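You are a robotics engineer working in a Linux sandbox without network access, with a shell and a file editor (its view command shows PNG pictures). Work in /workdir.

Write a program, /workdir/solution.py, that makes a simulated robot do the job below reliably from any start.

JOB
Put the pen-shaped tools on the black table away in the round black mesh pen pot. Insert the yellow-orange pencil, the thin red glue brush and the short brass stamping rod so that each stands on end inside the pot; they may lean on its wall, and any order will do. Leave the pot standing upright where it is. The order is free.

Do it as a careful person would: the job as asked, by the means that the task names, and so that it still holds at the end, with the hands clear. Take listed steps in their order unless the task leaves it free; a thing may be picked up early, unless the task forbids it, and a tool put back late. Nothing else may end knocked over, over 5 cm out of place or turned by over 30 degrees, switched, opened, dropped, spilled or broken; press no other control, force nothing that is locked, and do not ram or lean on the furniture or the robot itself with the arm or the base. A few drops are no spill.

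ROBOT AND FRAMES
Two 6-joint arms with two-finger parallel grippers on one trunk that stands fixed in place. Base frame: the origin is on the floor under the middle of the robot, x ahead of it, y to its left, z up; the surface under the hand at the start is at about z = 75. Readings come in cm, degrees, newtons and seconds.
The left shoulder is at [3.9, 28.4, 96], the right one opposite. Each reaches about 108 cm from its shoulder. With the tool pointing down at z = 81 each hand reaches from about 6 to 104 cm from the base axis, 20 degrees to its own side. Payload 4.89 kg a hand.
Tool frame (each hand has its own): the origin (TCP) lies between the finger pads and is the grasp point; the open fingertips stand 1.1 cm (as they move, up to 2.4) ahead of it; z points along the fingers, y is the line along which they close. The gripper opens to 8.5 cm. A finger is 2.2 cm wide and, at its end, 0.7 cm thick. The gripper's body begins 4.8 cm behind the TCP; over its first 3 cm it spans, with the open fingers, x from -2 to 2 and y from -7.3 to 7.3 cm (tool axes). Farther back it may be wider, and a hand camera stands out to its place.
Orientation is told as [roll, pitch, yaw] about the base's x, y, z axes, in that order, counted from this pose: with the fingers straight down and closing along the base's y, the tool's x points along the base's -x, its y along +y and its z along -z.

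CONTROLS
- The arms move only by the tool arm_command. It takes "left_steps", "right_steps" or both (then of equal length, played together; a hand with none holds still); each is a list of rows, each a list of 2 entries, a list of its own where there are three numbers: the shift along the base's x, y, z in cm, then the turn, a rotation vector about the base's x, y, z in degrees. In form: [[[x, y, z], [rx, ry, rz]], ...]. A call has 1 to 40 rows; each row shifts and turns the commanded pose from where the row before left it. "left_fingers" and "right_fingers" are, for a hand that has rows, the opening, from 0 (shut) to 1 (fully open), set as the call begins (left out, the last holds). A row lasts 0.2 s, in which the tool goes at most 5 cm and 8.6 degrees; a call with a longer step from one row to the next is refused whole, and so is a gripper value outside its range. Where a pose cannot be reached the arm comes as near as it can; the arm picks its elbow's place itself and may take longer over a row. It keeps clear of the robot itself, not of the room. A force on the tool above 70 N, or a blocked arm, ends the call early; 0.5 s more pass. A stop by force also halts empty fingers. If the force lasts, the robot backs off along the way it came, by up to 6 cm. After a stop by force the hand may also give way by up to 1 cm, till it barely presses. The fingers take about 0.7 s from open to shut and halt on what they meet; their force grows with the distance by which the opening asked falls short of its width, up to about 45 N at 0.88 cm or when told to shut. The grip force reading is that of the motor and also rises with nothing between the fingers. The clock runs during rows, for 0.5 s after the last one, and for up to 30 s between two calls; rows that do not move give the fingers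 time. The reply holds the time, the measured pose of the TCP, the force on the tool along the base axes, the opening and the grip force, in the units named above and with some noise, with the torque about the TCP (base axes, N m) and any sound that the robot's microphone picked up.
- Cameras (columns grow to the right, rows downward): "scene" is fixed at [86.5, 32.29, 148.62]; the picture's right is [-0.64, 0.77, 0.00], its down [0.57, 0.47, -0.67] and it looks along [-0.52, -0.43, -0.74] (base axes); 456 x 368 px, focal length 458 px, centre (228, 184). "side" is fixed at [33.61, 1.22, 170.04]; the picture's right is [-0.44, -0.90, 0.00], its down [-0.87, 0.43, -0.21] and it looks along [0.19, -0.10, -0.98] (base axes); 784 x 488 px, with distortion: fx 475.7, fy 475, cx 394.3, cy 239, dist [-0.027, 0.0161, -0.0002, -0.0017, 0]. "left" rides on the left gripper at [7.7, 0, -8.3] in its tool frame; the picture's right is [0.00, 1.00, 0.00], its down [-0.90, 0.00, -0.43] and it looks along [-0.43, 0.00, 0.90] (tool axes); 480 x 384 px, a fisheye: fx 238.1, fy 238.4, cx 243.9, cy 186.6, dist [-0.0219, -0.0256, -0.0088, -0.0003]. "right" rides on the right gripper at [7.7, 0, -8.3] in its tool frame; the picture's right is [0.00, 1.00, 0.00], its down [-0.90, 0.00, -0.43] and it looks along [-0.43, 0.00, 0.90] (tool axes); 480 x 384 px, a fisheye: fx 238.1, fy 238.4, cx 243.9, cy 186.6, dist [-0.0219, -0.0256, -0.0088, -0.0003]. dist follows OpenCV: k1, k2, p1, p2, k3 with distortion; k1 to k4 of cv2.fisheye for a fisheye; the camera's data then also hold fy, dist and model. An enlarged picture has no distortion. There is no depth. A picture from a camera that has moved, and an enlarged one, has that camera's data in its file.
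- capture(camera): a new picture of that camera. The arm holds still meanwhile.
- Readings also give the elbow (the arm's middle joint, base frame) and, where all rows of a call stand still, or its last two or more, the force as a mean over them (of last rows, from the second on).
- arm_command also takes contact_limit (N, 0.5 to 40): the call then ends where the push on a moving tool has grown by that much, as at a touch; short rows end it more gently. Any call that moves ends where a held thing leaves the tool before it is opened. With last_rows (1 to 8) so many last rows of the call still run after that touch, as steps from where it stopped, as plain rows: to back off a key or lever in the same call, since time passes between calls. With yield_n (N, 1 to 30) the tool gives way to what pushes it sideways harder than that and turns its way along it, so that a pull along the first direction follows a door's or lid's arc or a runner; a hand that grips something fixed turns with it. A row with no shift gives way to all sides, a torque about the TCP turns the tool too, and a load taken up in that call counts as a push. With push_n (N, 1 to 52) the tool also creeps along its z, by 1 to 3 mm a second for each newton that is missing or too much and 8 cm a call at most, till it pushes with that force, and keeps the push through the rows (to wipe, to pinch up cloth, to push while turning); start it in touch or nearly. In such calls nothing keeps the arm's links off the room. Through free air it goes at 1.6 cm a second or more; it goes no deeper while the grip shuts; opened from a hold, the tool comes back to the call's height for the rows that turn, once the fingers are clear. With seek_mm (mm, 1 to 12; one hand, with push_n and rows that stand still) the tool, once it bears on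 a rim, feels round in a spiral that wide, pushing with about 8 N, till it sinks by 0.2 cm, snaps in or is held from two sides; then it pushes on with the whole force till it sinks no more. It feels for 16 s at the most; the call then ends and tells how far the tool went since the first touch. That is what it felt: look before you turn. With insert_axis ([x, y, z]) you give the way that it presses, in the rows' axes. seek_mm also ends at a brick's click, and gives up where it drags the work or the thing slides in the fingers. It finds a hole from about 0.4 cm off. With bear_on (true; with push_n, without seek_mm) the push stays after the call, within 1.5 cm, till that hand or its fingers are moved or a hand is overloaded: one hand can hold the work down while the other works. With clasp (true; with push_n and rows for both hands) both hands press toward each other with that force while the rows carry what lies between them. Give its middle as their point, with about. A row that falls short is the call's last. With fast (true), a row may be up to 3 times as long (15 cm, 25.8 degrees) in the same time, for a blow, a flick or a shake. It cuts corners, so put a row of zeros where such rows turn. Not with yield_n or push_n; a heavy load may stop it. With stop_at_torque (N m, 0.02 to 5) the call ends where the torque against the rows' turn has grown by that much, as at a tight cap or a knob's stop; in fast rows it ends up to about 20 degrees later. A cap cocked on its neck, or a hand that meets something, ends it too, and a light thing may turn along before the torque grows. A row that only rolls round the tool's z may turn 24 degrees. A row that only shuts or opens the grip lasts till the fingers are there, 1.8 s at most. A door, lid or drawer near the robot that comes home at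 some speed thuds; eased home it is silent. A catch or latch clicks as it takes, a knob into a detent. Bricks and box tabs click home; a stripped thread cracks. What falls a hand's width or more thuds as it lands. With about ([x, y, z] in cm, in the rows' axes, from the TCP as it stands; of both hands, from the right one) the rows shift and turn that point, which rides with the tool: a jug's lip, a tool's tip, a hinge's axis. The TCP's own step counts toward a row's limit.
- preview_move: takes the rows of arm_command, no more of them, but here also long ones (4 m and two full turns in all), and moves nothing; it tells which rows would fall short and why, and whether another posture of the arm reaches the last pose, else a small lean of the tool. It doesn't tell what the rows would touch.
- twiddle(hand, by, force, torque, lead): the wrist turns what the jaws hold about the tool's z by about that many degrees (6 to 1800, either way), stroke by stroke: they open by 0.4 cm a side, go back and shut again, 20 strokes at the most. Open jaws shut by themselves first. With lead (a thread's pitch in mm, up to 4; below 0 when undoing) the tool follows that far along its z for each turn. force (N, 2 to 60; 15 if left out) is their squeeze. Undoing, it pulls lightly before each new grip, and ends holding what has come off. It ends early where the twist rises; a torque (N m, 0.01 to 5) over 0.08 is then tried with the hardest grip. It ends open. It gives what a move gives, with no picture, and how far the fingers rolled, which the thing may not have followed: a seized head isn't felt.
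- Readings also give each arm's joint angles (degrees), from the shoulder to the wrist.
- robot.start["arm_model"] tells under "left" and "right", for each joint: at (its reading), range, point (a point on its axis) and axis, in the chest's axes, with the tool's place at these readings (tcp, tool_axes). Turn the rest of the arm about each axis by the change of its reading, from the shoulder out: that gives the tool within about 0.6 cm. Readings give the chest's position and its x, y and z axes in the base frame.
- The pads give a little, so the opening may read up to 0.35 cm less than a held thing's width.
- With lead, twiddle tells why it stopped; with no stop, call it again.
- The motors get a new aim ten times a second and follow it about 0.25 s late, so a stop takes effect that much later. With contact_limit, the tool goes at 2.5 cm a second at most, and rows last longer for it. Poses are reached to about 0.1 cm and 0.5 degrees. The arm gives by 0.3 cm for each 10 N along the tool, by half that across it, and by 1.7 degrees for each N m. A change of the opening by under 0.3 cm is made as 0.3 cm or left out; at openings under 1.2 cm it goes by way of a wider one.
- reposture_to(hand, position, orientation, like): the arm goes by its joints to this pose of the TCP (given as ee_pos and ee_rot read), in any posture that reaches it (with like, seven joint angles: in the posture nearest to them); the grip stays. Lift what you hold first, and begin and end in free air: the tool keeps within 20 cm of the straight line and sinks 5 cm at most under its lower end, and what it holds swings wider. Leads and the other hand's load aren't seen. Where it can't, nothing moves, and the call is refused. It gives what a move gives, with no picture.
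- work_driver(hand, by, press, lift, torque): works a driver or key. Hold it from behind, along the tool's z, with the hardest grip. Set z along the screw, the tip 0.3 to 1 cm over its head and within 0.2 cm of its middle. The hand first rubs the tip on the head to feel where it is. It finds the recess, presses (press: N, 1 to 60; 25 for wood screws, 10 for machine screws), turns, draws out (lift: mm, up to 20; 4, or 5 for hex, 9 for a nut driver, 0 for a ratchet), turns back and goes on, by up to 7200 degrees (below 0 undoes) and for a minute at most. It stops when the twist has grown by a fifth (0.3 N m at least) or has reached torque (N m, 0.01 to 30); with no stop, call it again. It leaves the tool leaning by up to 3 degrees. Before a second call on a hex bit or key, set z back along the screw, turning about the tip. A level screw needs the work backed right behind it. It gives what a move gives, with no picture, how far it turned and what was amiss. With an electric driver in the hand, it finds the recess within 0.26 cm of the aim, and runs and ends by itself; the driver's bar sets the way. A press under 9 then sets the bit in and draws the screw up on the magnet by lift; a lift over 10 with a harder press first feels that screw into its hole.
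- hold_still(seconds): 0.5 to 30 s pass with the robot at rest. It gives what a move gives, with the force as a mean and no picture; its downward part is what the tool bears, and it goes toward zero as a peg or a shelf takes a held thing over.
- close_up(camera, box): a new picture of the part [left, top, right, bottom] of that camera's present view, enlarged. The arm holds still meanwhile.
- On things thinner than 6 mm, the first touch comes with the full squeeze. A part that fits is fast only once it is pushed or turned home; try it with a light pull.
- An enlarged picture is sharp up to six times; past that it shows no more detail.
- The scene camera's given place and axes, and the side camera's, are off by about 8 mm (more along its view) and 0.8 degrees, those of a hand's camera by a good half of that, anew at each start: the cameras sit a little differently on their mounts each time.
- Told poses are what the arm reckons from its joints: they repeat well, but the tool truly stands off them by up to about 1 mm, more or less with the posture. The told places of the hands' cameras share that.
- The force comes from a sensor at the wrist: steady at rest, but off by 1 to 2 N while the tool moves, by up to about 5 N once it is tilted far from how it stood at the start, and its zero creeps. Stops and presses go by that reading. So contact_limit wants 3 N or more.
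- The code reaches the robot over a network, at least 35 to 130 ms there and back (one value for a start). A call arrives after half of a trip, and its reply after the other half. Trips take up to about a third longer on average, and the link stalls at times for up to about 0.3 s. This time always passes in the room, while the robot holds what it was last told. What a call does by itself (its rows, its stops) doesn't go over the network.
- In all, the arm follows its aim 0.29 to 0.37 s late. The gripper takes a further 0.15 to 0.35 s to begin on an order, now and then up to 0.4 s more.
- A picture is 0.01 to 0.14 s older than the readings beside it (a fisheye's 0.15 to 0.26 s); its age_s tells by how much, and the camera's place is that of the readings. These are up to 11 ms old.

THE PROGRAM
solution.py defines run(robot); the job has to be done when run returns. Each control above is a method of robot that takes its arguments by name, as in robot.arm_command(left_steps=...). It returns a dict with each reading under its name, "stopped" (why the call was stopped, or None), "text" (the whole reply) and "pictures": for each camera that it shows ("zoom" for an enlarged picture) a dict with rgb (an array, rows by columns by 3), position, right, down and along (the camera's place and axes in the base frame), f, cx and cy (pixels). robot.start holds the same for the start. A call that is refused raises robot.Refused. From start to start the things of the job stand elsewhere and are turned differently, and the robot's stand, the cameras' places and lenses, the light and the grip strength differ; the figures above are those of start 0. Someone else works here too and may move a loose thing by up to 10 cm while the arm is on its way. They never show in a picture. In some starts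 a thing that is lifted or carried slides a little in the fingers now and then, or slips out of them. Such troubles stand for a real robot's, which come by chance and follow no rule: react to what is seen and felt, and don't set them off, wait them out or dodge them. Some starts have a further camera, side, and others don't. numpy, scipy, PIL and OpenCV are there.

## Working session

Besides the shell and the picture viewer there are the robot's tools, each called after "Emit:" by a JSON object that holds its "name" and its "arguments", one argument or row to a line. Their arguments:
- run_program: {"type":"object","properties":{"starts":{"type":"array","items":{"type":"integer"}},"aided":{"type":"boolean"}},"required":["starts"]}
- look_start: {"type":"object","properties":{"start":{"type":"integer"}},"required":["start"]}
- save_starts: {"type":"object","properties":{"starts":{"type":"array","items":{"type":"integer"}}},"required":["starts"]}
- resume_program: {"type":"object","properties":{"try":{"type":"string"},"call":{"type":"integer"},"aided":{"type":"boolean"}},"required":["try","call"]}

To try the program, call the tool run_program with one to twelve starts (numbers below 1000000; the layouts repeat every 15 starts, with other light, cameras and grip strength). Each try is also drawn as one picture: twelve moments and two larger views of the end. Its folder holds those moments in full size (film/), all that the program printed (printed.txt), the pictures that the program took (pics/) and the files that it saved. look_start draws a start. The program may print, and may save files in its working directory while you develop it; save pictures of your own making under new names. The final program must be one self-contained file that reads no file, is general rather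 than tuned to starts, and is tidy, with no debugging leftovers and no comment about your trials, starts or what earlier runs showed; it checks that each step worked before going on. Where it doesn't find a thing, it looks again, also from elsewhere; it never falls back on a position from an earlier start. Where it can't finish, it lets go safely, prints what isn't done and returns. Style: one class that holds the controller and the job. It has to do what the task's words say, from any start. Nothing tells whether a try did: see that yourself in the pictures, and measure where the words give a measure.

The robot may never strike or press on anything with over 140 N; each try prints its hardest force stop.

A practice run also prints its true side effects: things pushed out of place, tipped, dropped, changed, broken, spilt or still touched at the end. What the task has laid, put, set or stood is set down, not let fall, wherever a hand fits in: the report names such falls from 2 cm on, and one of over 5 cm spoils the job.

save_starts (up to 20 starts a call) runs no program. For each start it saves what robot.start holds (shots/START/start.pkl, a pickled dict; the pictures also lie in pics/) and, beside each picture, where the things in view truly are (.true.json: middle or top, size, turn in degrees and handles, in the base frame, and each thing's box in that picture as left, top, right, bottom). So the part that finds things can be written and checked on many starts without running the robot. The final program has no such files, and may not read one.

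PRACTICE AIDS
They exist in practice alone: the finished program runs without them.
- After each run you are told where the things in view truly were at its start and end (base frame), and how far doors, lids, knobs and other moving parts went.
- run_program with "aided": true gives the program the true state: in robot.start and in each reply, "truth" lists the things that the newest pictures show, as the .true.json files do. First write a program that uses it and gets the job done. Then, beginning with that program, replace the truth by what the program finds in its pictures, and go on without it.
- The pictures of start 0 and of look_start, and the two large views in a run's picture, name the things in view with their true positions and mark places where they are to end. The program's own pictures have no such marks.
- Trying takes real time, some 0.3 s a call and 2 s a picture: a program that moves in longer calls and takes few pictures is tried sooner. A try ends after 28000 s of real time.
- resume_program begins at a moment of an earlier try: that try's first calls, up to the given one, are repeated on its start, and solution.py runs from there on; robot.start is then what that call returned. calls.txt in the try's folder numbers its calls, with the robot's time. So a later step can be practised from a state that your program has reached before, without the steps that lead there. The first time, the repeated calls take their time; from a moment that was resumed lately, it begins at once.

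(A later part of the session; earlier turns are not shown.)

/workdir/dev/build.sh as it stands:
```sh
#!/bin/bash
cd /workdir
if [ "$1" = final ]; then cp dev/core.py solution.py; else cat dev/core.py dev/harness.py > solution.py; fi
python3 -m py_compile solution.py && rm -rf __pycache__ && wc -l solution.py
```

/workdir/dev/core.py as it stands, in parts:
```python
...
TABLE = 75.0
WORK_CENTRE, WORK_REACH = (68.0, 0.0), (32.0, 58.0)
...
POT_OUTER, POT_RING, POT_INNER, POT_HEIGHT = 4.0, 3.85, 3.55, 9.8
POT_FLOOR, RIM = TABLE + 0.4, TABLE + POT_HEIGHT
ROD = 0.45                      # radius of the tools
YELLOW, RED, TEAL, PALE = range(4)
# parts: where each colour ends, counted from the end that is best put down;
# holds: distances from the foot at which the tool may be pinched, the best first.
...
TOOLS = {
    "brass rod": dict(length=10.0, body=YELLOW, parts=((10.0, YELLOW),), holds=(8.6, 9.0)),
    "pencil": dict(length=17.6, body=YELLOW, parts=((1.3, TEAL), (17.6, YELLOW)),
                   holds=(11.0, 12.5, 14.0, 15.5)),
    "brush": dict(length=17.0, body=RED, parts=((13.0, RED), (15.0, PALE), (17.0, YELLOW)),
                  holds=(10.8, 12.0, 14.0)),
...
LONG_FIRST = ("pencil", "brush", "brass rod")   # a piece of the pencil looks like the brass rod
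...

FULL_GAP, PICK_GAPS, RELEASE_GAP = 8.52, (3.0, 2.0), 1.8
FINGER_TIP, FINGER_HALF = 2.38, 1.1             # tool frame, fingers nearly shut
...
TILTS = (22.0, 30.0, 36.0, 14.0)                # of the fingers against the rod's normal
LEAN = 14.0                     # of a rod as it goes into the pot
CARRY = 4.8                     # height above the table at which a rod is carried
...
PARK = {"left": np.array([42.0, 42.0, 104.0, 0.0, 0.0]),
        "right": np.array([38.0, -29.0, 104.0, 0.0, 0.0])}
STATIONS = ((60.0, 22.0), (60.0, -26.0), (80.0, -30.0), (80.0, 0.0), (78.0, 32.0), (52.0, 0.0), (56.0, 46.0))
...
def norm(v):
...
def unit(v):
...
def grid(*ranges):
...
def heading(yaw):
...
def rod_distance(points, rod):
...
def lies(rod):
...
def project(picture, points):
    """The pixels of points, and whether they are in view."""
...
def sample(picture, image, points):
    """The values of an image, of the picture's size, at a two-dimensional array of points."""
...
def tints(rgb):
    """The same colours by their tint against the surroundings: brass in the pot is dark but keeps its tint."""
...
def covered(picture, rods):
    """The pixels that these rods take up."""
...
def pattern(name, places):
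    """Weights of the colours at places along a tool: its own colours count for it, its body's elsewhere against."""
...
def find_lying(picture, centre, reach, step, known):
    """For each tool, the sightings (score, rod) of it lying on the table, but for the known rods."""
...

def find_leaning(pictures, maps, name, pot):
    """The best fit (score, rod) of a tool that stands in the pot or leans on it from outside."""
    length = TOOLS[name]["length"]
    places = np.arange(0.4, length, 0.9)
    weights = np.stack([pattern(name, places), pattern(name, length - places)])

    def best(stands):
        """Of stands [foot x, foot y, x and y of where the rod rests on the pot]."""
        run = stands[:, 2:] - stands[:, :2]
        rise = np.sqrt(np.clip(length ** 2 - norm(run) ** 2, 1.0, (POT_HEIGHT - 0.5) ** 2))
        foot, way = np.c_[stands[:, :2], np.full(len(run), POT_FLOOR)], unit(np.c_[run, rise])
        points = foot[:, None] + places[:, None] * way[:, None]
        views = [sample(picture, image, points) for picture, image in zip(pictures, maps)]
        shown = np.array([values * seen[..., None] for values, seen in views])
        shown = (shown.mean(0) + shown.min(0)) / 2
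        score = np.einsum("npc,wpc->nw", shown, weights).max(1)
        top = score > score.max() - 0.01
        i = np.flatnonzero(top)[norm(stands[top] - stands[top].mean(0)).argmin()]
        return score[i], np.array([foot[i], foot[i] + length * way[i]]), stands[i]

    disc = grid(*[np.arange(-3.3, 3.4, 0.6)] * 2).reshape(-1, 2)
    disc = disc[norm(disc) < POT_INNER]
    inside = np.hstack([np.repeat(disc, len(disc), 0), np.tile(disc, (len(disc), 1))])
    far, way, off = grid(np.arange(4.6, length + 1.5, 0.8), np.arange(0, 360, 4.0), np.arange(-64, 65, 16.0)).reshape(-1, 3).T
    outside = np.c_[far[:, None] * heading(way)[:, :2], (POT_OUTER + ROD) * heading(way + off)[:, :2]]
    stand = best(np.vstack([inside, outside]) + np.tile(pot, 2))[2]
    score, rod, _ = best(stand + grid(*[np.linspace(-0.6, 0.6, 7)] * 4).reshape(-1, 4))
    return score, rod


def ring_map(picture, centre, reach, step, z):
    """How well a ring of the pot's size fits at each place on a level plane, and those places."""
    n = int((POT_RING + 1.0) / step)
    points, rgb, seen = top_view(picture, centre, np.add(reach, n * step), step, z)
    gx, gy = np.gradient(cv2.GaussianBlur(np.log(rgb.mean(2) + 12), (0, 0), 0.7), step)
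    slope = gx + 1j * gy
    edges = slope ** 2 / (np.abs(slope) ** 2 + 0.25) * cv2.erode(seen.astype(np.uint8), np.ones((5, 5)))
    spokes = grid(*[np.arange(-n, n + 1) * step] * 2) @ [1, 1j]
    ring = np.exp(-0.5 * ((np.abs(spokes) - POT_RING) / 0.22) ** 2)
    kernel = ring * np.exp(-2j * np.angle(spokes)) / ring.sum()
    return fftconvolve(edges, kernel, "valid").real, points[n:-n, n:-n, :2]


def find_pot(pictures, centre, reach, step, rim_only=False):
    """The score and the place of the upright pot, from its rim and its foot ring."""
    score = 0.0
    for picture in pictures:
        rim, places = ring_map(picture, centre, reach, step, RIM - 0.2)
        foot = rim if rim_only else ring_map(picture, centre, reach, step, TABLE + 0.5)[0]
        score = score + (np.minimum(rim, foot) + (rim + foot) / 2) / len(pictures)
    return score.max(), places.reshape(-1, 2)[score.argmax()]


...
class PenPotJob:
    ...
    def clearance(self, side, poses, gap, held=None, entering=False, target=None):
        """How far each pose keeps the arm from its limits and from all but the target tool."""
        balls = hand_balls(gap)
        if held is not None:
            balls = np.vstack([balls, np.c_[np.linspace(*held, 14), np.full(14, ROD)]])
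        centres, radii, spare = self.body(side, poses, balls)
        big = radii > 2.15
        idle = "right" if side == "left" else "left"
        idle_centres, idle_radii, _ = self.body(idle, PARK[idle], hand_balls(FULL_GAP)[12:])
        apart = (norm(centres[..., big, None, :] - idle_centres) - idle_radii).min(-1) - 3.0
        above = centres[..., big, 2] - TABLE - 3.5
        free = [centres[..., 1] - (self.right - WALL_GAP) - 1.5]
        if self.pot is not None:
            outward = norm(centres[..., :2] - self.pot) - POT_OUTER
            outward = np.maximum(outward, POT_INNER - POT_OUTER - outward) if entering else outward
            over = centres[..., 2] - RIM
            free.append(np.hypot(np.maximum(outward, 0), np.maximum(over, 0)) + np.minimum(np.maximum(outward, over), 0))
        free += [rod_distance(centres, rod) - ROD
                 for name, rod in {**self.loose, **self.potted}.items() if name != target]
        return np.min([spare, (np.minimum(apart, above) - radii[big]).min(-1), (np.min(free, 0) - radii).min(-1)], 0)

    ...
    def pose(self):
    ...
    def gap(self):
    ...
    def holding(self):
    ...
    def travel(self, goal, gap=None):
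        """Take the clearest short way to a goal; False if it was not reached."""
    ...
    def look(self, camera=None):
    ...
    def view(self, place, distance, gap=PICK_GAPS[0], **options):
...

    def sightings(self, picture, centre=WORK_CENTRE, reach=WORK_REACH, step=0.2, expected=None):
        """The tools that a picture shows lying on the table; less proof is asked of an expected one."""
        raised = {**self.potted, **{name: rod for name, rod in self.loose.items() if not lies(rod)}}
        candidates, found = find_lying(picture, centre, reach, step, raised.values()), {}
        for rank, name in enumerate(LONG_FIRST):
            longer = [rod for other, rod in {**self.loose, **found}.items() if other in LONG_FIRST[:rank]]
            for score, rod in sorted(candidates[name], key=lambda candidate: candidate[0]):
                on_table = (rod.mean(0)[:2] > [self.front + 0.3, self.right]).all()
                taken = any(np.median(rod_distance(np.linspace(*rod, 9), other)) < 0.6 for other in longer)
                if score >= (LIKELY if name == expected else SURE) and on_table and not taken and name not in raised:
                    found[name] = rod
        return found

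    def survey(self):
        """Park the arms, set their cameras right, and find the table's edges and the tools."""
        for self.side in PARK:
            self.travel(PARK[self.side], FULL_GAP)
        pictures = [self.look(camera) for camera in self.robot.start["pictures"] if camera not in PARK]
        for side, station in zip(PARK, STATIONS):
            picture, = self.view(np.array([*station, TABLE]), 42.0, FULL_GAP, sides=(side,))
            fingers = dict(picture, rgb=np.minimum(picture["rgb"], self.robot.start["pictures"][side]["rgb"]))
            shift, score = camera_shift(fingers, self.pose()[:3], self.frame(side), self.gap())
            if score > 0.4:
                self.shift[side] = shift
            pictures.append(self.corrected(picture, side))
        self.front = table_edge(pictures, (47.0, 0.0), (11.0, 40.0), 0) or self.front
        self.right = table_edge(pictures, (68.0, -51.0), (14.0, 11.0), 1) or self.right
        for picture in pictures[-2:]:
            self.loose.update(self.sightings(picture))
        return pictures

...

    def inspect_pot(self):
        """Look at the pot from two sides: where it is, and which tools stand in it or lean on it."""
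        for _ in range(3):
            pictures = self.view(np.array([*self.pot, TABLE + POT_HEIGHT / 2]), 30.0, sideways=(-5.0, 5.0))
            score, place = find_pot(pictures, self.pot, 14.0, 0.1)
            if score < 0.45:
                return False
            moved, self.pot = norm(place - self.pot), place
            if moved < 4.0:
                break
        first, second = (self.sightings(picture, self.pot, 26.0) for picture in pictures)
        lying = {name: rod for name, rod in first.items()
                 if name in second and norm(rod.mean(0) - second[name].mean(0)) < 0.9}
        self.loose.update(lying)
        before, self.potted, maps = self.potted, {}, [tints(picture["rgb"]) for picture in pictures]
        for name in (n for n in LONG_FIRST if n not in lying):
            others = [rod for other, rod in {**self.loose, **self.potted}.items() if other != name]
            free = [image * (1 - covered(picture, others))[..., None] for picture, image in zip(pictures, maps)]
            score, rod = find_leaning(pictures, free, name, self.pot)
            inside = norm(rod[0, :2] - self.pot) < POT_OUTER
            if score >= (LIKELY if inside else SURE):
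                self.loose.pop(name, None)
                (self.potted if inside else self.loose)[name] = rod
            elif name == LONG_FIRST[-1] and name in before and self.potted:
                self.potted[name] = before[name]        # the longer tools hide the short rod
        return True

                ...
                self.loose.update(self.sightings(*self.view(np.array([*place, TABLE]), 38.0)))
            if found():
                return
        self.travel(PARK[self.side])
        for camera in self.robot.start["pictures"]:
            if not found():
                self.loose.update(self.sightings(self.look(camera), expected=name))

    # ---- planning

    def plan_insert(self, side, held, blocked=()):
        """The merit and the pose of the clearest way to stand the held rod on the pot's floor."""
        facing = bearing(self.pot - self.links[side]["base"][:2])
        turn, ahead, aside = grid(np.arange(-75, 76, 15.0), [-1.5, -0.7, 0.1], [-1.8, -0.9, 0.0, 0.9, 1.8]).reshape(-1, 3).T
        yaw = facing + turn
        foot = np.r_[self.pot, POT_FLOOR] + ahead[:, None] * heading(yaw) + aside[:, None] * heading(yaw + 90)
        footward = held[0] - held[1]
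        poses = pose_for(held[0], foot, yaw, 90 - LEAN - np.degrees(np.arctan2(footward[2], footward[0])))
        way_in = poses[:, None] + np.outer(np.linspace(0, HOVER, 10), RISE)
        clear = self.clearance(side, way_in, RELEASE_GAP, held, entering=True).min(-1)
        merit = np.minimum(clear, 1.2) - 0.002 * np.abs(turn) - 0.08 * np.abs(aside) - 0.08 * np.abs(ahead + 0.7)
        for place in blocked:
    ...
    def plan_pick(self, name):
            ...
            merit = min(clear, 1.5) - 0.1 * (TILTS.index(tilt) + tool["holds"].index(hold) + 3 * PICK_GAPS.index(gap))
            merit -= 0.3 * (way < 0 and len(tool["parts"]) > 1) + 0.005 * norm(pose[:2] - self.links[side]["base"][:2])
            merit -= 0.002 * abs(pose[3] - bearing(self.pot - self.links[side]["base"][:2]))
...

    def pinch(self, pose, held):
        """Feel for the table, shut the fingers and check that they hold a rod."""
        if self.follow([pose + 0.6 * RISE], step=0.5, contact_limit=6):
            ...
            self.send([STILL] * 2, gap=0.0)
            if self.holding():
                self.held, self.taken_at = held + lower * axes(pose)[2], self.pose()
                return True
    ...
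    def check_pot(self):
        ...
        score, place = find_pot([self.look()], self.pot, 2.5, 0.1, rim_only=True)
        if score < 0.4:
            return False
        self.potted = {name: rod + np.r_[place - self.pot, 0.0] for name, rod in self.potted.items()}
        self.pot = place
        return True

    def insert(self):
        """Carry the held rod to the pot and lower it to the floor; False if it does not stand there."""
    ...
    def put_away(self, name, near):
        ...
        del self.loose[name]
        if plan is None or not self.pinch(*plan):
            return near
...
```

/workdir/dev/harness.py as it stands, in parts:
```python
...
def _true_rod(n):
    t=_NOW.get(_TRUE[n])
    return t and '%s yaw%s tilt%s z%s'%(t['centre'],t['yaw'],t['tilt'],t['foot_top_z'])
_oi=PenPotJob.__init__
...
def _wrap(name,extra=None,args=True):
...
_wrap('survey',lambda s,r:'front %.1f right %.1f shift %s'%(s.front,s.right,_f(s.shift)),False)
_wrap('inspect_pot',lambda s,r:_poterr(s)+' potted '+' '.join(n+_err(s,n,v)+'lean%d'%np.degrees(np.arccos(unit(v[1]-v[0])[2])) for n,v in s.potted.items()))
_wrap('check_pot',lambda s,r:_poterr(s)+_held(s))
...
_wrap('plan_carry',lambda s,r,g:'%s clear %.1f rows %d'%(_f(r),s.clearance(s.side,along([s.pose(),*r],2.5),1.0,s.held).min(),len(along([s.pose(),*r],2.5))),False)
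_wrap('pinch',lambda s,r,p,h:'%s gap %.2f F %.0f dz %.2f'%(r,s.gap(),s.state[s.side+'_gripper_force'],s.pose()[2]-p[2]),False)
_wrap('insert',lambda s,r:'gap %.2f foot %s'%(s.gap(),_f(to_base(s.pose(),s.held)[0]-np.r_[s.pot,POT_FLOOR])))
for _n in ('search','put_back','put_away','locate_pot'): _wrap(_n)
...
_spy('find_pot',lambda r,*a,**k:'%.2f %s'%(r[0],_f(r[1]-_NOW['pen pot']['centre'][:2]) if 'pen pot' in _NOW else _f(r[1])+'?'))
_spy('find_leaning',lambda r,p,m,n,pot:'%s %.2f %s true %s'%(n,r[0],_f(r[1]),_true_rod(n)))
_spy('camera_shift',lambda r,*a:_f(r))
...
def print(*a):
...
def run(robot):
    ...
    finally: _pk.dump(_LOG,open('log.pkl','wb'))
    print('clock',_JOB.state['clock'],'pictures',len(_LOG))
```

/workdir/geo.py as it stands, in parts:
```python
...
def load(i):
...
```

```bash
cd /workdir && python3 - <<'E'
s=open('dev/core.py').read()
a=s.index('def find_leaning('); b=s.index('def ring_map(')
s=s[:a]+'''def find_leaning(pictures, maps, name, pot, outside):
    """The best fit (score, rod) of a tool that stands in the pot or, if allowed, leans on it from outside."""
    length = TOOLS[name]["length"]
    places = np.arange(0.4, length, 0.8)
    weights = np.stack([pattern(name, places), pattern(name, length - places)])

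    def best(stands):
        """Of the stands [x and y of the foot, x and y of where the rod rests], that which explains most."""
        run = stands[:, 2:] - stands[:, :2]
        rise = np.sqrt(np.clip(length ** 2 - norm(run) ** 2, 1.0, (POT_HEIGHT - 0.5) ** 2))
        foot, way = np.c_[stands[:, :2], np.full(len(run), POT_FLOOR)], unit(np.c_[run, rise])
        points = foot[:, None] + places[:, None] * way[:, None]
        views = [sample(picture, image, points) for picture, image in zip(pictures, maps)]
        shown = np.array([values * seen[..., None] for values, seen in views])
        score = np.einsum("npc,wpc->nw", (shown.mean(0) + shown.min(0)) / 2, weights).max(1)
        extent = sum(norm(np.diff(project(picture, points[:, [0, -1]])[0], axis=1))[:, 0] for picture in pictures)
        i = ((score - 0.6) * (extent + 40.0)).argmax() if score.max() > 0.6 else score.argmax()
        return score[i], np.array([foot[i], foot[i] + length * way[i]]), stands[i]

    disc = grid(*[np.arange(-3.3, 3.4, 0.6)] * 2).reshape(-1, 2)
    disc = disc[norm(disc) < POT_INNER]
    stands = [np.c_[np.repeat(disc, len(disc), 0), np.tile(disc, (len(disc), 1))]]
    if outside:
        far, way, off = grid(np.arange(6.0, length + 1.5, 0.8), np.arange(0, 360, 4.0), np.arange(-36, 37, 9.0)).reshape(-1, 3).T
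        stands.append(np.c_[far[:, None] * heading(way)[:, :2], (POT_OUTER + ROD) * heading(way + off)[:, :2]])
    stand = best(np.vstack(stands) + np.tile(pot, 2))[2]
    return best(stand + grid(*[np.linspace(-0.6, 0.6, 7)] * 4).reshape(-1, 4))[:2]


'''+s[b:]
open('dev/core.py','w').write(s)
E
cat > dev/t_lean.py <<'E'
import sys,pickle,glob,time; sys.path.insert(0,'/workdir/dev')
import core; from core import *
TRUE={"brass rod":"brass flower stamp","pencil":"pencil","brush":"glue brush"}
def pairs(pat):
    for f in sorted(glob.glob('/workdir/runs/%s/log.pkl'%pat)):
        L=pickle.load(open(f,'rb')); k=0
        while k<len(L)-1:
            if 'inspect_pot' in L[k]['stack'] and 'inspect_pot' in L[k+1]['stack']: yield f.split('/')[-2],k,L[k],L[k+1]; k+=2
            else: k+=1
def lean_true(t):
    L=t['size'][0]; h=t['foot_top_z'][1]-t['foot_top_z'][0]; return np.degrees(np.arccos(min(1,(t['centre'][2]-75.4-0.1)/(L/2))))
if __name__=='__main__':
  for run,k,a,b in pairs(sys.argv[1]):
    T={**a['truth'],**b['truth']}; pics=[a['pic'],b['pic']]
    if 'pen pot' not in T: continue
    sc,pot=find_pot(pics,a['pot'],14.0,0.1)
    maps=[tints(p['rgb']) for p in pics]; done=[]; o=''
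    for n in LONG_FIRST:
        free=[m*(1-covered(p,done))[...,None] for p,m in zip(pics,maps)]
        s,rod=find_leaning(pics,free,n,pot,True); t=T.get(TRUE[n]); inpot=t and t['centre'][2]>77
        if inpot: done.append(rod) if s>0.6 else 0; o+=' %s %.2f e%.1f l%2d/%2d'%(n[:5],s,norm(rod.mean(0)-t['centre']),np.degrees(np.arccos(unit(rod[1]-rod[0])[2])),lean_true(t))
        else: o+=' %-23s'%(('[%.2f %s]'%(s,'in' if norm(rod[0,:2]-pot)<4 else 'out')) if s>0.5 else '-')
    print(run,'%2d'%k,'pot %.2f %.1f'%(sc,norm(pot-T['pen pot']['centre'][:2])),o)
E
python3 dev/t_lean.py '00[67]_*'
```

```text
006_start1  4 pot 0.81 0.4  [0.51 out]              -                       [0.62 out]             
006_start1 18 pot 0.71 0.4  [0.67 in]               -                       brass 0.93 e0.3 l21/16
006_start1 21 pot 0.72 0.1  [0.65 in]               -                       brass 0.94 e0.3 l22/16
006_start1 26 pot 0.61 0.3  penci 0.97 e0.4 l36/33 -                       brass 0.44 e2.1 l12/16
006_start1 37 pot 0.52 0.5  penci 0.95 e0.5 l34/32 brush 0.90 e0.4 l32/35 brass 0.18 e1.8 l 9/16
006_start1 41 pot 0.51 0.5  penci 0.95 e0.5 l35/32 brush 0.88 e0.4 l32/35 brass 0.20 e1.8 l10/16
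007_start0  4 pot 0.77 0.1  [0.60 out]              -                       [0.72 out]             
007_start0  9 pot 0.70 0.1  [0.66 in]               -                       brass 0.97 e0.3 l24/19
007_start0 14 pot 0.64 0.1  penci 0.96 e0.4 l35/32 -                       brass 0.38 e0.3 l19/19
007_start0 19 pot 0.59 0.2  penci 0.96 e0.5 l35/32 brush 0.93 e0.4 l31/33 brass 0.15 e1.0 l 9/19
007_start2  4 pot 0.85 0.1  [0.51 out]              -                       [0.61 out]             
007_start2  8 pot 0.78 0.3  -                       -                       [0.51 out]             
007_start2 13 pot 0.68 0.3  [0.66 in]               -                       brass 0.97 e0.4 l26/19
007_start2 20 pot 0.65 0.3  penci 0.97 e0.3 l32/30 -                       brass 0.90 e0.2 l22/19
007_start2 25 pot 0.66 0.1  penci 0.95 e0.5 l32/30 brush 0.71 e1.7 l24/35 brass 0.27 e1.3 l12/19
007_start2 27 pot 0.67 0.1  penci 0.95 e0.4 l32/30 brush 0.77 e0.1 l35/35 brass 0.46 e1.0 l12/19
007_start2 42 pot 0.59 0.3  penci 0.96 e0.3 l32/30 brush 0.79 e0.0 l34/35 brass 0.25 e0.1 l13/19
007_start3  4 pot 0.77 0.3  -                       -                       -                      
007_start3  8 pot 0.75 0.1  -                       -                       -                      
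007_start3 13 pot 0.85 0.1  [0.64 in]               -                       brass 0.99 e0.5 l20/16
007_start3 18 pot 0.60 0.5  penci 0.98 e0.5 l29/36 -                       brass 0.57 e0.4 l15/16
007_start3 23 pot 0.57 0.2  penci 0.96 e0.5 l30/36 brush 0.83 e0.9 l25/33 brass 0.32 e1.3 l 1/16
007_start4  4 pot 0.76 0.4  -                       -                       [0.56 out]             
007_start4  9 pot 0.71 0.7  [0.67 in]               -                       brass 0.96 e0.6 l23/19
007_start4 16 pot 0.63 0.5  penci 0.99 e0.4 l31/36 -                       brass 0.95 e1.7 l12/19
007_start4 21 pot 0.56 0.5  penci 0.98 e0.4 l31/36 brush 0.84 e0.5 l33/34 brass 0.96 e2.1 l 2/19
007_start5  4 pot 0.80 0.3  -                       -                       -                      
007_start5  9 pot 0.73 0.1  [0.65 in]               -                       brass 0.98 e0.4 l26/19
007_start5 14 pot 0.70 0.0  penci 0.90 e1.0 l29/27 -                       brass 0.38 e1.9 l12/19
007_start5 19 pot 0.62 0.4  penci 0.88 e2.4 l14/27 brush 0.84 e0.3 l35/34 brass 0.68 e0.4 l 6/19
007_start5 21 pot 0.59 0.0  penci 0.87 e0.3 l34/32 brush 0.70 e0.3 l29/34 brass 0.57 e2.7 l 7/38
007_start6  4 pot 0.67 0.3  -                       -                       -                      
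007_start6  9 pot 0.69 0.2  [0.67 in]               -                       brass 0.94 e0.4 l16/11
007_start6 24 pot 0.65 0.3  [0.61 in]               -                       brass 0.88 e0.2 l13/16
007_start6 26 pot 0.68 0.4  [0.60 in]               -                       brass 0.91 e0.1 l14/16
007_start6 30 pot 0.63 0.3  [0.59 in]               -                       brass 0.91 e0.3 l16/16
007_start6 39 pot 0.63 0.4  [0.63 in]               -                       brass 0.92 e0.3 l15/16
007_start6 43 pot 0.65 0.4  [0.63 in]               -                       brass 0.92 e0.2 l16/16
007_start6 48 pot 0.57 0.4  penci 0.90 e1.0 l34/33 -                       brass 0.82 e0.1 l15/16
007_start6 52 pot 0.54 0.4  penci 0.89 e1.0 l35/33 [0.58 out]              brass 0.78 e0.2 l17/16
007_start6 57 pot 0.52 0.3  penci 0.91 e0.1 l32/32 brush 0.70 e0.4 l31/35 brass 0.96 e0.9 l 4/16
007_start7  4 pot 0.77 0.3  [0.62 out]              -                       -                      
007_start7  9 pot 0.65 0.2  [0.65 in]               -                       brass 0.99 e0.5 l25/19
007_start7 14 pot 0.52 0.3  penci 0.89 e1.1 l23/33 -                       brass 0.73 e1.2 l12/19
007_start7 19 pot 0.43 0.3  penci 0.90 e0.4 l34/33 brush 0.60 e0.6 l27/34 brass 0.56 e2.1 l15/19
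007_start7 22 pot 0.45 0.2  penci 0.90 e0.5 l35/33 brush 0.63 e0.7 l27/34 brass 0.58 e2.1 l18/19
007_start7 24 pot 0.46 0.3  penci 0.90 e0.4 l33/33 brush 0.59 e0.6 l27/34 brass 0.58 e2.2 l16/19
007_start7 38 pot 0.52 0.1  penci 0.91 e0.4 l33/33 brush 0.71 e0.2 l35/34 brass 0.55 e2.3 l 2/19
```

```bash
cd /workdir && cat > dev/t_show.py <<'E'
import sys,pickle,cv2,numpy as np
sys.path.insert(0,'/workdir/dev'); from core import *
rows=[[],[]]
for a in sys.argv[1:]:
    run,k=a.split(':'); L=pickle.load(open('/workdir/runs/%s/log.pkl'%run,'rb'))
    for e in L[int(k):int(k)+2]:
        p=e['pic']; c=project(p,np.r_[e['pot'],80.0])[0].astype(int)
        def show(m): return np.clip(m@np.array([[0,255,255],[0,0,255],[255,160,0],[110,110,110]]),0,255).astype(np.uint8)
        for row,im in zip(rows,(p['rgb'][:,:,::-1].copy(),show(tints(p['rgb'])))):
            row.append(cv2.resize(cv2.copyMakeBorder(im,100,100,100,100,0)[c[1]+20:c[1]+180,c[0]+20:c[0]+180],(256,256)))
n=6
while len(rows[0])%n: [r.append(np.zeros_like(r[0])) for r in rows]
cv2.imwrite('/workdir/v/a.png',np.vstack([np.hstack(r[i:i+n]) for i in range(0,len(rows[0]),n) for r in rows]))
E
python3 dev/t_show.py 007_start5:19 007_start7:19 007_start2:25 007_start4:21 007_start6:57 007_start3:23
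```

```text
(no output)
```

View /workdir/v/a.png

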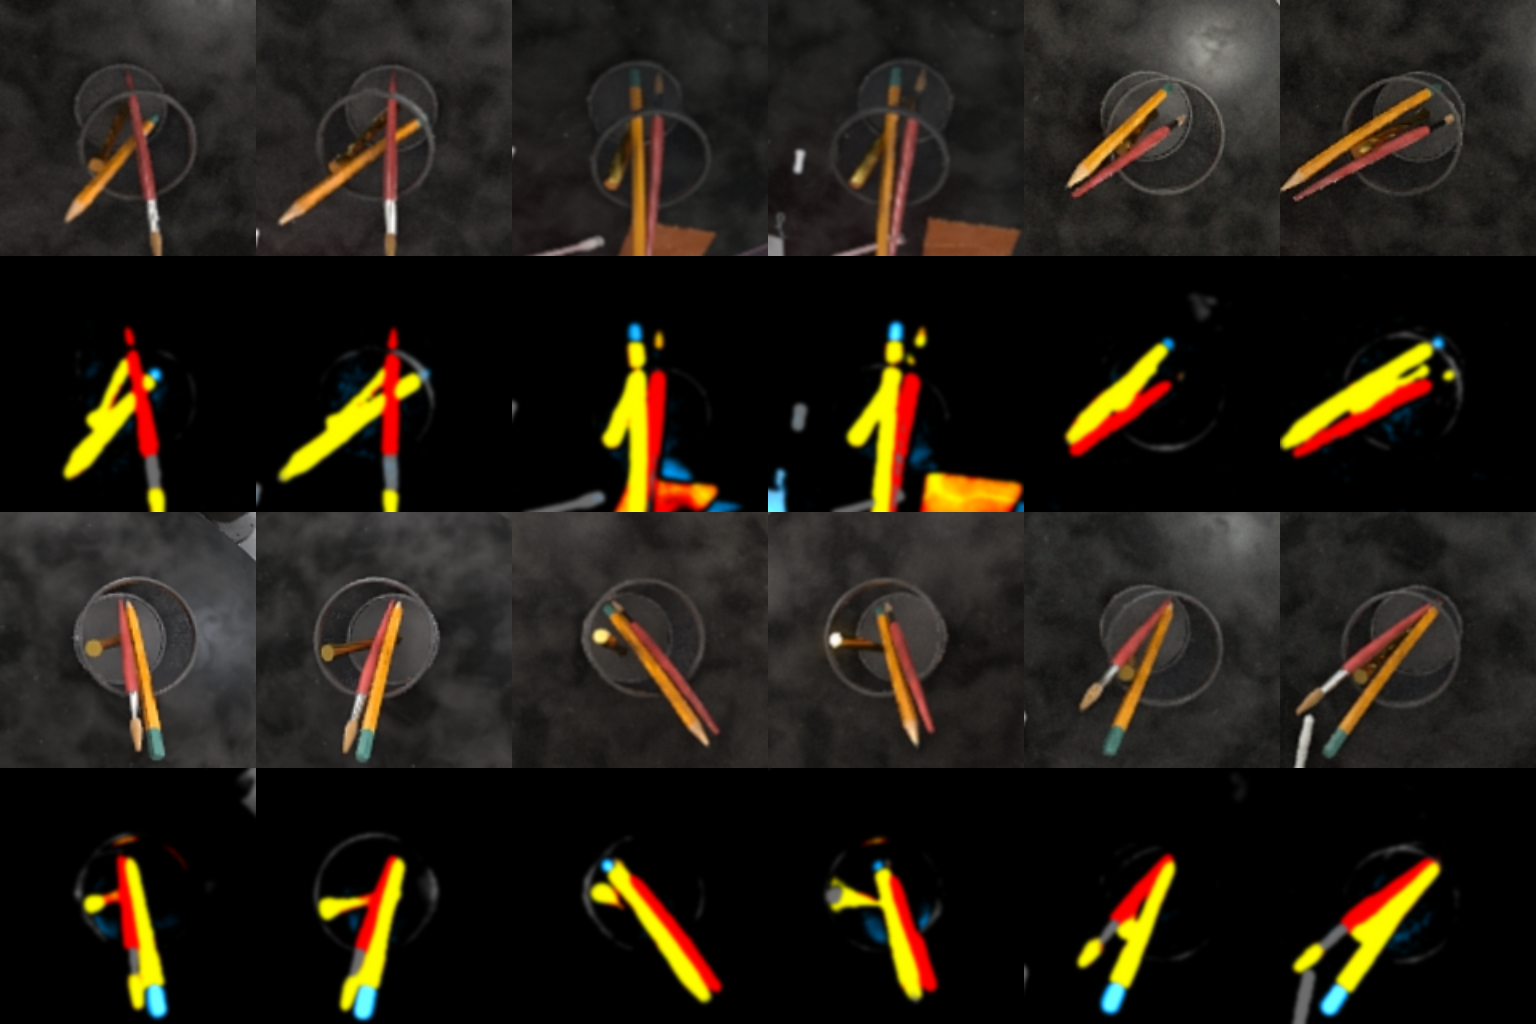

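```bash
cd /workdir && python3 - <<'E'
s=open('dev/core.py').read()
def rep(a,b,n=1):
    global s
    assert s.count(a)>=1,a
    s=s.replace(a,b,n)
a=s.index('def find_leaning('); b=s.index('def ring_map(')
s=s[:a]+'''def find_leaning(pictures, maps, name, pot, outside):
    """The best fit (score, rod) of a tool that stands in the pot or, if allowed, leans on it from outside."""
    length, body = TOOLS[name]["length"], TOOLS[name]["body"]
    places = np.arange(0.4, length, 0.8)
    weights = np.stack([pattern(name, places), pattern(name, length - places)])
    of_body = weights[..., body] > 0
    weights[..., YELLOW + RED - body] += 0.45 * weights[..., body] * of_body    # another tool may cross it
    weights[~of_body] *= 0.4
    weights /= weights[0].max(-1).sum()

    def fit(stands):
        """Scores, sizes in the pictures and rods for stands [foot x, foot y, x and y where the rod rests]."""
        run = stands[:, 2:] - stands[:, :2]
        rise = np.sqrt(np.clip(length ** 2 - norm(run) ** 2, 1.0, (POT_HEIGHT - 0.5) ** 2))
        foot, way = np.c_[stands[:, :2], np.full(len(run), POT_FLOOR)], unit(np.c_[run, rise])
        rods = np.stack([foot, foot + length * way], 1)
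        views = [sample(picture, image, foot[:, None] + places[:, None] * way[:, None])
                 for picture, image in zip(pictures, maps)]
        shown = np.array([values * seen[..., None] for values, seen in views])
        scores = np.einsum("npc,wpc->nw", 0.7 * shown.mean(0) + 0.3 * shown.min(0), weights).max(1)
        return scores, sum(norm(np.diff(project(picture, rods)[0], axis=1))[:, 0] for picture in pictures), rods

    disc = grid(*[np.arange(-3.3, 3.4, 0.6)] * 2).reshape(-1, 2)
    disc = disc[norm(disc) < POT_INNER]
    stands = [np.c_[np.repeat(disc, len(disc), 0), np.tile(disc, (len(disc), 1))]]
    if outside:
        far, way, off = grid(np.arange(6.0, length + 1.5, 0.8), np.arange(0, 360, 4.0), np.arange(-36, 37, 9.0)).reshape(-1, 3).T
        stands.append(np.c_[far[:, None] * heading(way)[:, :2], (POT_OUTER + ROD) * heading(way + off)[:, :2]])
    stands = np.vstack(stands) + np.tile(pot, 2)
    scores, sizes, _ = fit(stands)
    stand = stands[((scores - scores.max() + 0.3) * sizes).argmax()]     # a rod seen end-on fits any blob
    scores, sizes, rods = fit(stand + grid(*[np.linspace(-0.75, 0.75, 7)] * 4).reshape(-1, 4))
    scores = np.where(sizes > 0.85 * sizes[len(sizes) // 2], scores, 0.0)
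    return scores.max(), rods[scores > scores.max() - 0.015].mean(0)


'''+s[b:]
rep('''    return score.max(), places.reshape(-1, 2)[score.argmax()]''','''    peak = places.reshape(-1, 2)[score.argmax()]
    weight = np.maximum(score - 0.5 * score.max(), 1e-9) * (norm(places - peak) < 0.9)
    return score.max(), np.tensordot(weight, places, 2) / weight.sum()''')
open('dev/core.py','w').write(s)
t=open('dev/t_lean.py').read()
t=t.replace("L=t['size'][0]; h=t['foot_top_z'][1]-t['foot_top_z'][0]; return np.degrees(np.arccos(min(1,(t['centre'][2]-75.4-0.1)/(L/2))))","L=t['size'][0]; h=t['foot_top_z'][1]-t['foot_top_z'][0]; a=np.radians(np.arange(3,90.)); w=t['size'][1]*(1 if L<11 else 0.5); return np.degrees(a[np.abs(L*np.cos(a)+w*np.sin(a)-h).argmin()]) if abs(90-t['tilt'])>25 or t['tilt']>90 or L>11 else 90-t['tilt']")
open('dev/t_lean.py','w').write(t)
E
python3 dev/t_lean.py '00[67]_*'
```

```text
006_start1  4 pot 0.81 0.2  [0.57 out]              -                       [0.56 out]             
006_start1 18 pot 0.71 0.2  [0.71 in]               -                       brass 0.94 e0.3 l19/13
006_start1 21 pot 0.72 0.1  [0.70 in]               -                       brass 0.95 e0.2 l19/13
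006_start1 26 pot 0.61 0.2  penci 0.98 e0.4 l34/32 -                       brass 0.43 e0.9 l10/14
006_start1 37 pot 0.52 0.3  penci 0.97 e0.5 l33/32 brush 0.89 e0.4 l30/31 brass 0.12 e0.8 l25/12
006_start1 41 pot 0.51 0.3  penci 0.98 e0.4 l33/32 brush 0.88 e0.4 l31/31 brass 0.01 e2.2 l43/12
007_start0  4 pot 0.77 0.1  [0.72 out]              -                       [0.79 out]             
007_start0  9 pot 0.70 0.1  [0.70 in]               -                       brass 0.98 e0.2 l20/22
007_start0 14 pot 0.64 0.1  penci 0.98 e0.4 l32/32 -                       brass 0.41 e0.6 l22/22
007_start0 19 pot 0.59 0.2  penci 0.98 e0.5 l32/31 brush 0.94 e0.3 l32/31 brass 0.14 e1.6 l37/22
007_start2  4 pot 0.85 0.1  [0.59 out]              -                       [0.68 out]             
007_start2  8 pot 0.78 0.2  [0.54 out]              -                       -                      
007_start2 13 pot 0.68 0.1  [0.70 in]               -                       brass 0.97 e0.3 l22/15
007_start2 20 pot 0.65 0.1  penci 0.98 e0.3 l30/29 -                       brass 0.90 e0.1 l20/15
007_start2 25 pot 0.66 0.2  penci 0.97 e0.5 l30/29 brush 0.85 e1.5 l23/31 brass 0.35 e1.0 l35/16
007_start2 27 pot 0.67 0.2  penci 0.98 e0.4 l30/29 brush 0.85 e0.5 l28/31 brass 0.35 e1.2 l38/16
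007_start2 42 pot 0.59 0.1  penci 0.97 e0.2 l30/29 brush 0.89 e0.1 l33/31 brass 0.29 e0.4 l27/16
007_start3  4 pot 0.77 0.3  [0.55 out]              -                       -                      
007_start3  8 pot 0.75 0.3  -                       -                       -                      
007_start3 13 pot 0.85 0.1  [0.68 in]               -                       brass 0.99 e0.3 l15/16
007_start3 18 pot 0.60 0.3  penci 0.99 e0.6 l28/35 -                       brass 0.53 e0.3 l14/16
007_start3 23 pot 0.57 0.3  penci 0.99 e0.7 l27/35 brush 0.87 e0.8 l22/32 brass 0.14 e5.8 l53/16
007_start4  4 pot 0.76 0.3  [0.52 out]              -                       [0.56 out]             
007_start4  9 pot 0.71 0.5  [0.72 in]               -                       brass 0.98 e0.5 l20/22
007_start4 16 pot 0.63 0.3  penci 0.99 e0.5 l29/33 -                       brass 0.97 e1.6 l11/22
007_start4 21 pot 0.56 0.4  penci 0.98 e0.5 l30/33 brush 0.80 e0.5 l33/35 brass 0.96 e2.0 l 2/22
007_start5  4 pot 0.80 0.2  -                       -                       -                      
007_start5  9 pot 0.73 0.1  [0.68 in]               -                       brass 0.99 e0.2 l20/21
007_start5 14 pot 0.70 0.1  penci 0.95 e0.7 l25/28 -                       brass 0.46 e0.9 l14/21
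007_start5 19 pot 0.62 0.3  penci 0.89 e1.7 l15/27 brush 0.80 e0.5 l33/34 brass 0.64 e1.8 l18/22
007_start5 21 pot 0.59 0.0  penci 0.92 e0.3 l32/32 brush 0.67 e0.3 l30/34 brass 0.61 e2.6 l 9/40
007_start6  4 pot 0.67 0.1  -                       -                       -                      
007_start6  9 pot 0.69 0.1  [0.73 in]               -                       brass 0.94 e0.3 l14/11
007_start6 24 pot 0.65 0.1  [0.63 in]               -                       brass 0.87 e0.1 l15/11
007_start6 26 pot 0.68 0.2  [0.61 in]               -                       brass 0.89 e0.1 l17/11
007_start6 30 pot 0.63 0.2  [0.57 in]               -                       brass 0.90 e0.3 l17/11
007_start6 39 pot 0.63 0.2  [0.67 in]               -                       brass 0.89 e0.2 l17/11
007_start6 43 pot 0.65 0.2  [0.65 in]               -                       brass 0.91 e0.2 l17/11
007_start6 48 pot 0.57 0.2  penci 0.98 e0.2 l33/32 -                       brass 0.83 e0.1 l12/11
007_start6 52 pot 0.54 0.2  penci 0.98 e0.2 l33/32 [0.67 out]              brass 0.79 e0.2 l16/11
007_start6 57 pot 0.52 0.0  penci 0.97 e0.3 l33/32 brush 0.78 e0.4 l31/31 brass 0.94 e1.0 l 5/11
007_start7  4 pot 0.77 0.4  [0.79 out]              [0.58 out]              -                      
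007_start7  9 pot 0.65 0.2  [0.69 in]               -                       brass 0.99 e0.3 l19/22
007_start7 14 pot 0.52 0.3  penci 0.92 e1.0 l22/32 -                       brass 0.75 e1.5 l14/22
007_start7 19 pot 0.43 0.3  penci 0.90 e0.9 l25/32 brush 0.69 e0.6 l26/29 brass 0.55 e1.7 l13/22
007_start7 22 pot 0.45 0.3  penci 0.90 e1.1 l25/32 brush 0.72 e0.7 l26/29 brass 0.56 e1.4 l10/22
007_start7 24 pot 0.46 0.3  penci 0.90 e1.0 l24/32 brush 0.70 e0.7 l24/29 brass 0.51 e0.6 l15/22
007_start7 38 pot 0.52 0.2  penci 0.95 e0.4 l31/32 brush 0.81 e0.2 l33/29 brass 0.57 e2.3 l 4/22
```

```bash
cd /workdir && python3 - <<'E'
s=open('dev/core.py').read()
def rep(a,b,n=1):
    global s
    assert s.count(a)>=1,a
    s=s.replace(a,b,n)
a=s.index('# parts: where each'); b=s.index('FULL_GAP, PICK_GAPS')
s=s[:a]+'''# parts: where each colour ends, counted from the end that is best put down (upside_down: the cost if not);
# holds: distances from the foot at which it may be pinched, the best first; gaps: of fingers that hold it;
# least: the score that tells it from the other tools.
# The short rod goes in first, while the pot's mouth is free for the fingers.
TOOLS = {
    "brass rod": dict(length=10.0, body=YELLOW, parts=((10.0, YELLOW),), upside_down=0.0,
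                      holds=(8.6, 9.0), gaps=(0.88, 1.35), least=0.76),
    "pencil": dict(length=17.6, body=YELLOW, parts=((1.3, TEAL), (17.6, YELLOW)), upside_down=0.15,
                   holds=(11.0, 12.5, 14.0, 15.5), gaps=(0.5, 1.1), least=0.78),
    "brush": dict(length=17.0, body=RED, parts=((13.0, RED), (15.0, PALE), (17.0, YELLOW)), upside_down=0.9,
                  holds=(10.8, 12.0, 14.0), gaps=(0.25, 1.25), least=0.62),
}
LONG_FIRST = ("pencil", "brush", "brass rod")   # a piece of the pencil looks like the brass rod
SURE = 0.82                     # the score at which any sighting is believed

'''+s[b:]
a=s.index('    def sightings(self'); b=s.index('    def survey(self)')
s=s[:a]+'''    def sightings(self, picture, centre=WORK_CENTRE, reach=WORK_REACH, step=0.2, sought=None):
        """The tools that a picture shows lying on the table; less proof is asked of the sought one."""
        raised = {**self.potted, **{name: rod for name, rod in self.loose.items() if not lies(rod)}}
        candidates, found = find_lying(picture, centre, reach, step, raised.values()), {}
        for rank, name in enumerate(LONG_FIRST):
            longer = [rod for other, rod in {**self.loose, **found}.items() if other in LONG_FIRST[:rank]]
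            for score, rod in sorted(candidates[name], key=lambda candidate: candidate[0]):
                points = np.linspace(*rod, 9)
                on_table = (rod.mean(0)[:2] > [self.front + 0.3, self.right]).all()
                in_pot = self.pot is not None and norm(points[:, :2] - self.pot).min() < POT_INNER
                taken = any(np.median(rod_distance(points, other)) < 0.6 for other in longer)
                enough = score >= (TOOLS[name]["least"] if name == sought else SURE)
                if enough and on_table and not (in_pot or taken or name in raised):
                    found[name] = rod
        return found

'''+s[b:]
a=s.index('    def inspect_pot(self'); b=s.index('    # ---- planning')
s=s[:a]+'''    def inspect_pot(self, sought=None):
        """Look at the pot from two sides: where it is, which tools stand in it, if the sought one leans on it."""
        for _ in range(3):
            pictures = self.view(np.array([*self.pot, TABLE + POT_HEIGHT / 2]), 30.0, sideways=(-7.0, 7.0))
            score, place = find_pot(pictures, self.pot, 14.0, 0.1)
            moved = norm(place - self.pot)
            if score < (0.3 if moved < 2.0 else 0.45):
                return False
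            self.move_pot(place)
            if moved < 4.0:
                break
        first, second = (self.sightings(picture, self.pot, 26.0, sought=sought) for picture in pictures)
        self.loose.update({name: rod for name, rod in first.items()
                           if name in second and norm(rod.mean(0) - second[name].mean(0)) < 0.9})
        before, self.potted, maps = self.potted, {}, [tints(picture["rgb"]) for picture in pictures]
        for name in (n for n in LONG_FIRST if n not in self.loose):
            if name == LONG_FIRST[-1] and name in before and self.potted:
                self.potted[name] = before[name]        # the longer tools hide the short rod
                continue
            others = [*self.loose.values(), *self.potted.values()] if TOOLS[name]["body"] == YELLOW else []
            free = [image * (1 - covered(picture, others))[..., None] for picture, image in zip(pictures, maps)]
            score, rod = find_leaning(pictures, free, name, self.pot, outside=name == sought)
            inside = norm(rod[0, :2] - self.pot) < POT_OUTER
            if score >= (TOOLS[name]["least"] if inside else SURE):
                (self.potted if inside else self.loose)[name] = rod
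        return True

    def move_pot(self, place):
        self.potted = {name: rod + np.r_[place - self.pot, 0.0] for name, rod in self.potted.items()}
        self.pot = place

    def search(self, name, near):
        """Look for a tool near a place, at the pot, all over the table and through the fixed cameras."""
        def found():
            return name in self.loose or name in self.potted

        places = [near, *sorted(STATIONS, key=lambda station: norm(station - near))]
        places.insert(0 if norm(near - self.pot) < 20.0 else 1, None)
        for place in places:
            if place is None:
                self.inspect_pot(name)
            else:
                self.loose.update(self.sightings(*self.view(np.array([*place, TABLE]), 38.0), sought=name))
            if found():
                return
        self.travel(PARK[self.side])
        for camera in self.robot.start["pictures"]:
            if not found():
                self.loose.update(self.sightings(self.look(camera), sought=name))

'''+s[b:]
rep('''        if score < 0.4:
            return False
        self.potted = {name: rod + np.r_[place - self.pot, 0.0] for name, rod in self.potted.items()}
        self.pot = place
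        return True''','''        if score > 0.4:
            self.move_pot(place)
        return score > 0.4''')
rep('merit -= 0.3 * (way < 0 and len(tool["parts"]) > 1) +','merit -= tool["upside_down"] * (way < 0) +')
rep('def pinch(self, pose, held):','def pinch(self, name, pose, held):')
rep('''            if self.holding():
                self.held, self.taken_at''','''            if TOOLS[name]["gaps"][0] < self.gap() < TOOLS[name]["gaps"][1]:
                self.held, self.taken_at''')
rep('self.pinch(*plan)','self.pinch(name, *plan)')
rep('check that they hold a rod."""','check that they hold this tool."""')
# upright experiment
rep('LEAN = 14.0 ','LEAN = 9.0  ')
rep('[-1.5, -0.7, 0.1], [-1.8, -0.9, 0.0, 0.9, 1.8]','[-0.6, 0.0, 0.6, 1.1], [-1.6, -0.8, 0.0, 0.8, 1.6]')
rep('merit = np.minimum(clear, 1.2) - 0.002 * np.abs(turn) - 0.08 * np.abs(aside) - 0.08 * np.abs(ahead + 0.7)','merit = 2 * np.minimum(clear, 0.5) - 0.001 * np.abs(turn) - 0.2 * np.abs(aside) + 0.3 * (ahead - 1.1)')
rep('''        free += [rod_distance(centres, rod) - ROD
                 for name, rod in {**self.loose, **self.potted}.items() if name != target]''','''        free += [rod_distance(centres, rod) - ROD for name, rod in self.loose.items() if name != target]
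        free += [rod_distance(centres, rod) - ROD - 0.3 for rod in self.potted.values()]''')
open('dev/core.py','w').write(s)
h=open('dev/harness.py').read()
h=h.replace("lambda s,r,p,h:'%s gap","lambda s,r,n,p,h:'%s gap").replace("lambda r,p,m,n,pot:","lambda r,p,m,n,pot,outside:").replace("_wrap('inspect_pot',lambda s,r:","_wrap('inspect_pot',lambda s,r,*a:")
h=h.replace("""    return t and '%s yaw%s tilt%s z%s'%(t['centre'],t['yaw'],t['tilt'],t['foot_top_z'])""","""    if not t: return None
    L=t['size'][0]; h=t['foot_top_z'][1]-t['foot_top_z'][0]; a=np.radians(np.arange(6,90.)); w=t['size'][1]*(1 if L<11 else 0.5)
    return '%s LEAN %d'%(t['centre'],np.degrees(a[np.abs(L*np.cos(a)+w*np.sin(a)-h).argmin()])+0.5)""")
h=h.replace("'gap %.2f foot %s'%(s.gap(),","'yaw %.0f gap %.2f foot %s'%(s.pose()[3],s.gap(),")
h=h.replace("    print('clock',","    print('clock',[_true_rod(n) for n in TOOLS] if _NOW else '',")
open('dev/harness.py','w').write(h)
E
dev/build.sh
```

```text
932 solution.py
```

Emit:
{"name": "run_program", "arguments": {
  "starts": [8,9,10,11],
  "aided": true
}}

```text
start 8: the program ran to its end; ended at 157 s after 71 calls; force stops 0; side effects: none; picture: runs/008_start8/film.png
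truly, at the start (base frame, cm): brass flower stamp middle [51.2, 21.7, 75.5], turned -109.0 degrees; pen pot top [70.2, -1.7, 75.4], turned -134.0 degrees; glue brush middle [69.4, -43.8, 75.5], turned -102.0 degrees; pencil middle [74.2, -29.2, 75.4], turned 179.0 degrees; pen pot middle [70.2, -1.7, 79.9], turned -134.0 degrees; metal bowl middle [92.0, -31.8, 77.1], turned -90.0 degrees; leather card holder middle [90.6, 16.8, 75.1], turned -69.0 degrees; tape backing scrap middle [88.8, -5.1, 75.0], its own corners [[87.2, -4.9, 75.0], [87.3, -5.8, 75.0], [90.2, -5.3, 75.0], [90.0, -4.6, 75.0]], 100% lying open; clear ruler middle [90.0, 26.2, 75.2], turned 151.0 degrees; mallet middle [88.1, -14.6, 75.7], turned -177.0 degrees; tape backing scrap middle [98.6, -24.8, 75.0], its own corners [[97.7, -23.8, 75.0], [98.8, -26.0, 75.0], [99.3, -25.8, 75.0], [98.3, -23.7, 75.0]], 100% lying open
truly, at the end (base frame, cm): brass flower stamp middle [72.3, -2.9, 80.4], turned -34.0 degrees; pen pot top [70.2, -1.6, 75.4], turned -134.0 degrees; glue brush middle [72.5, -0.2, 83.5], turned -149.0 degrees; pencil middle [71.4, 1.2, 84.1], turned -110.0 degrees
All three tools stand in the pot.
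clock ['[72.3, -2.9, 80.4] LEAN 11', '[71.4, 1.2, 84.1] LEAN 8', '[72.5, -0.2, 83.5] LEAN 14'] 157.0 pictures 21

start 9: the program ran to its end; ended at 161 s after 75 calls; force stops 0; side effects: none; picture: runs/008_start9/film.png
truly, at the start (base frame, cm): brass flower stamp middle [52.9, 36.3, 75.5], turned 80.0 degrees; pen pot top [58.2, -11.2, 75.4], turned 131.0 degrees; glue brush middle [78.5, -37.2, 75.5], turned 70.0 degrees; pencil middle [66.2, -3.1, 75.4], turned 89.0 degrees; pen pot middle [58.2, -11.2, 79.9], turned 131.0 degrees
truly, at the end (base frame, cm): brass flower stamp middle [59.8, -12.9, 80.4], turned 135.0 degrees; pen pot top [58.2, -11.2, 75.4], turned 131.0 degrees; glue brush middle [58.3, -9.9, 82.5], turned 75.0 degrees; pencil middle [60.9, -9.7, 84.1], turned 30.0 degrees; pen pot middle [58.2, -11.2, 79.9], turned 131.0 degrees
All three tools stand in the pot.
clock ['[59.8, -12.9, 80.4] LEAN 11', '[60.9, -9.7, 84.1] LEAN 8', '[58.3, -9.9, 82.5] LEAN 34'] 160.8 pictures 23

start 10: the program ran to its end; ended at 199 s after 87 calls; force stops 0; side effects: none; picture: runs/008_start10/film.png
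truly, at the start (base frame, cm): brass flower stamp middle [69.5, 32.6, 75.5], turned -113.0 degrees; pen pot top [83.6, 19.8, 75.4], turned 13.0 degrees; glue brush middle [79.0, -31.2, 75.5], turned -44.0 degrees; pencil middle [80.6, 0.6, 75.4], turned -87.0 degrees; pen pot middle [83.6, 19.8, 79.9], turned 13.0 degrees; metal bowl middle [97.0, -21.8, 77.1], turned -90.0 degrees
truly, at the end (base frame, cm): brass flower stamp middle [86.1, 19.1, 80.4], turned 165.0 degrees; pen pot top [83.6, 19.8, 75.4], turned 13.0 degrees; glue brush middle [83.1, 22.7, 83.8], turned -100.0 degrees; pencil middle [84.9, 21.0, 82.8], turned -134.0 degrees
All three tools stand in the pot.
clock ['[86.1, 19.1, 80.4] LEAN 11', '[84.9, 21.0, 82.8] LEAN 34', '[83.1, 22.7, 83.8] LEAN 8'] 199.3 pictures 25

start 11: the program ran to its end; ended at 962 s after 449 calls; force stops 0; side effects: none; picture: runs/008_start11/film.png
truly, at the start (base frame, cm): brass flower stamp middle [71.3, 6.3, 75.5], turned -53.0 degrees; pen pot top [85.1, -15.8, 75.4], turned -3.0 degrees; glue brush middle [58.7, -44.9, 75.5], turned -123.0 degrees; pencil middle [63.3, -6.4, 75.4], turned 98.0 degrees; pen pot middle [85.1, -15.8, 79.9], turned -3.0 degrees
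truly, at the end (base frame, cm): brass flower stamp middle [85.3, -16.1, 79.5], turned 33.0 degrees; pen pot top [85.0, -15.8, 75.4], turned -3.0 degrees; glue brush middle [73.3, -7.4, 75.5], turned 75.0 degrees; pencil middle [86.6, -15.9, 82.6], turned -13.0 degrees
Not done, not seen standing in the pot: brush
clock ['[85.3, -16.1, 79.5] LEAN 39', '[86.6, -15.9, 82.6] LEAN 33', '[73.3, -7.4, 75.5] LEAN 86'] 962.0 pictures 156
```

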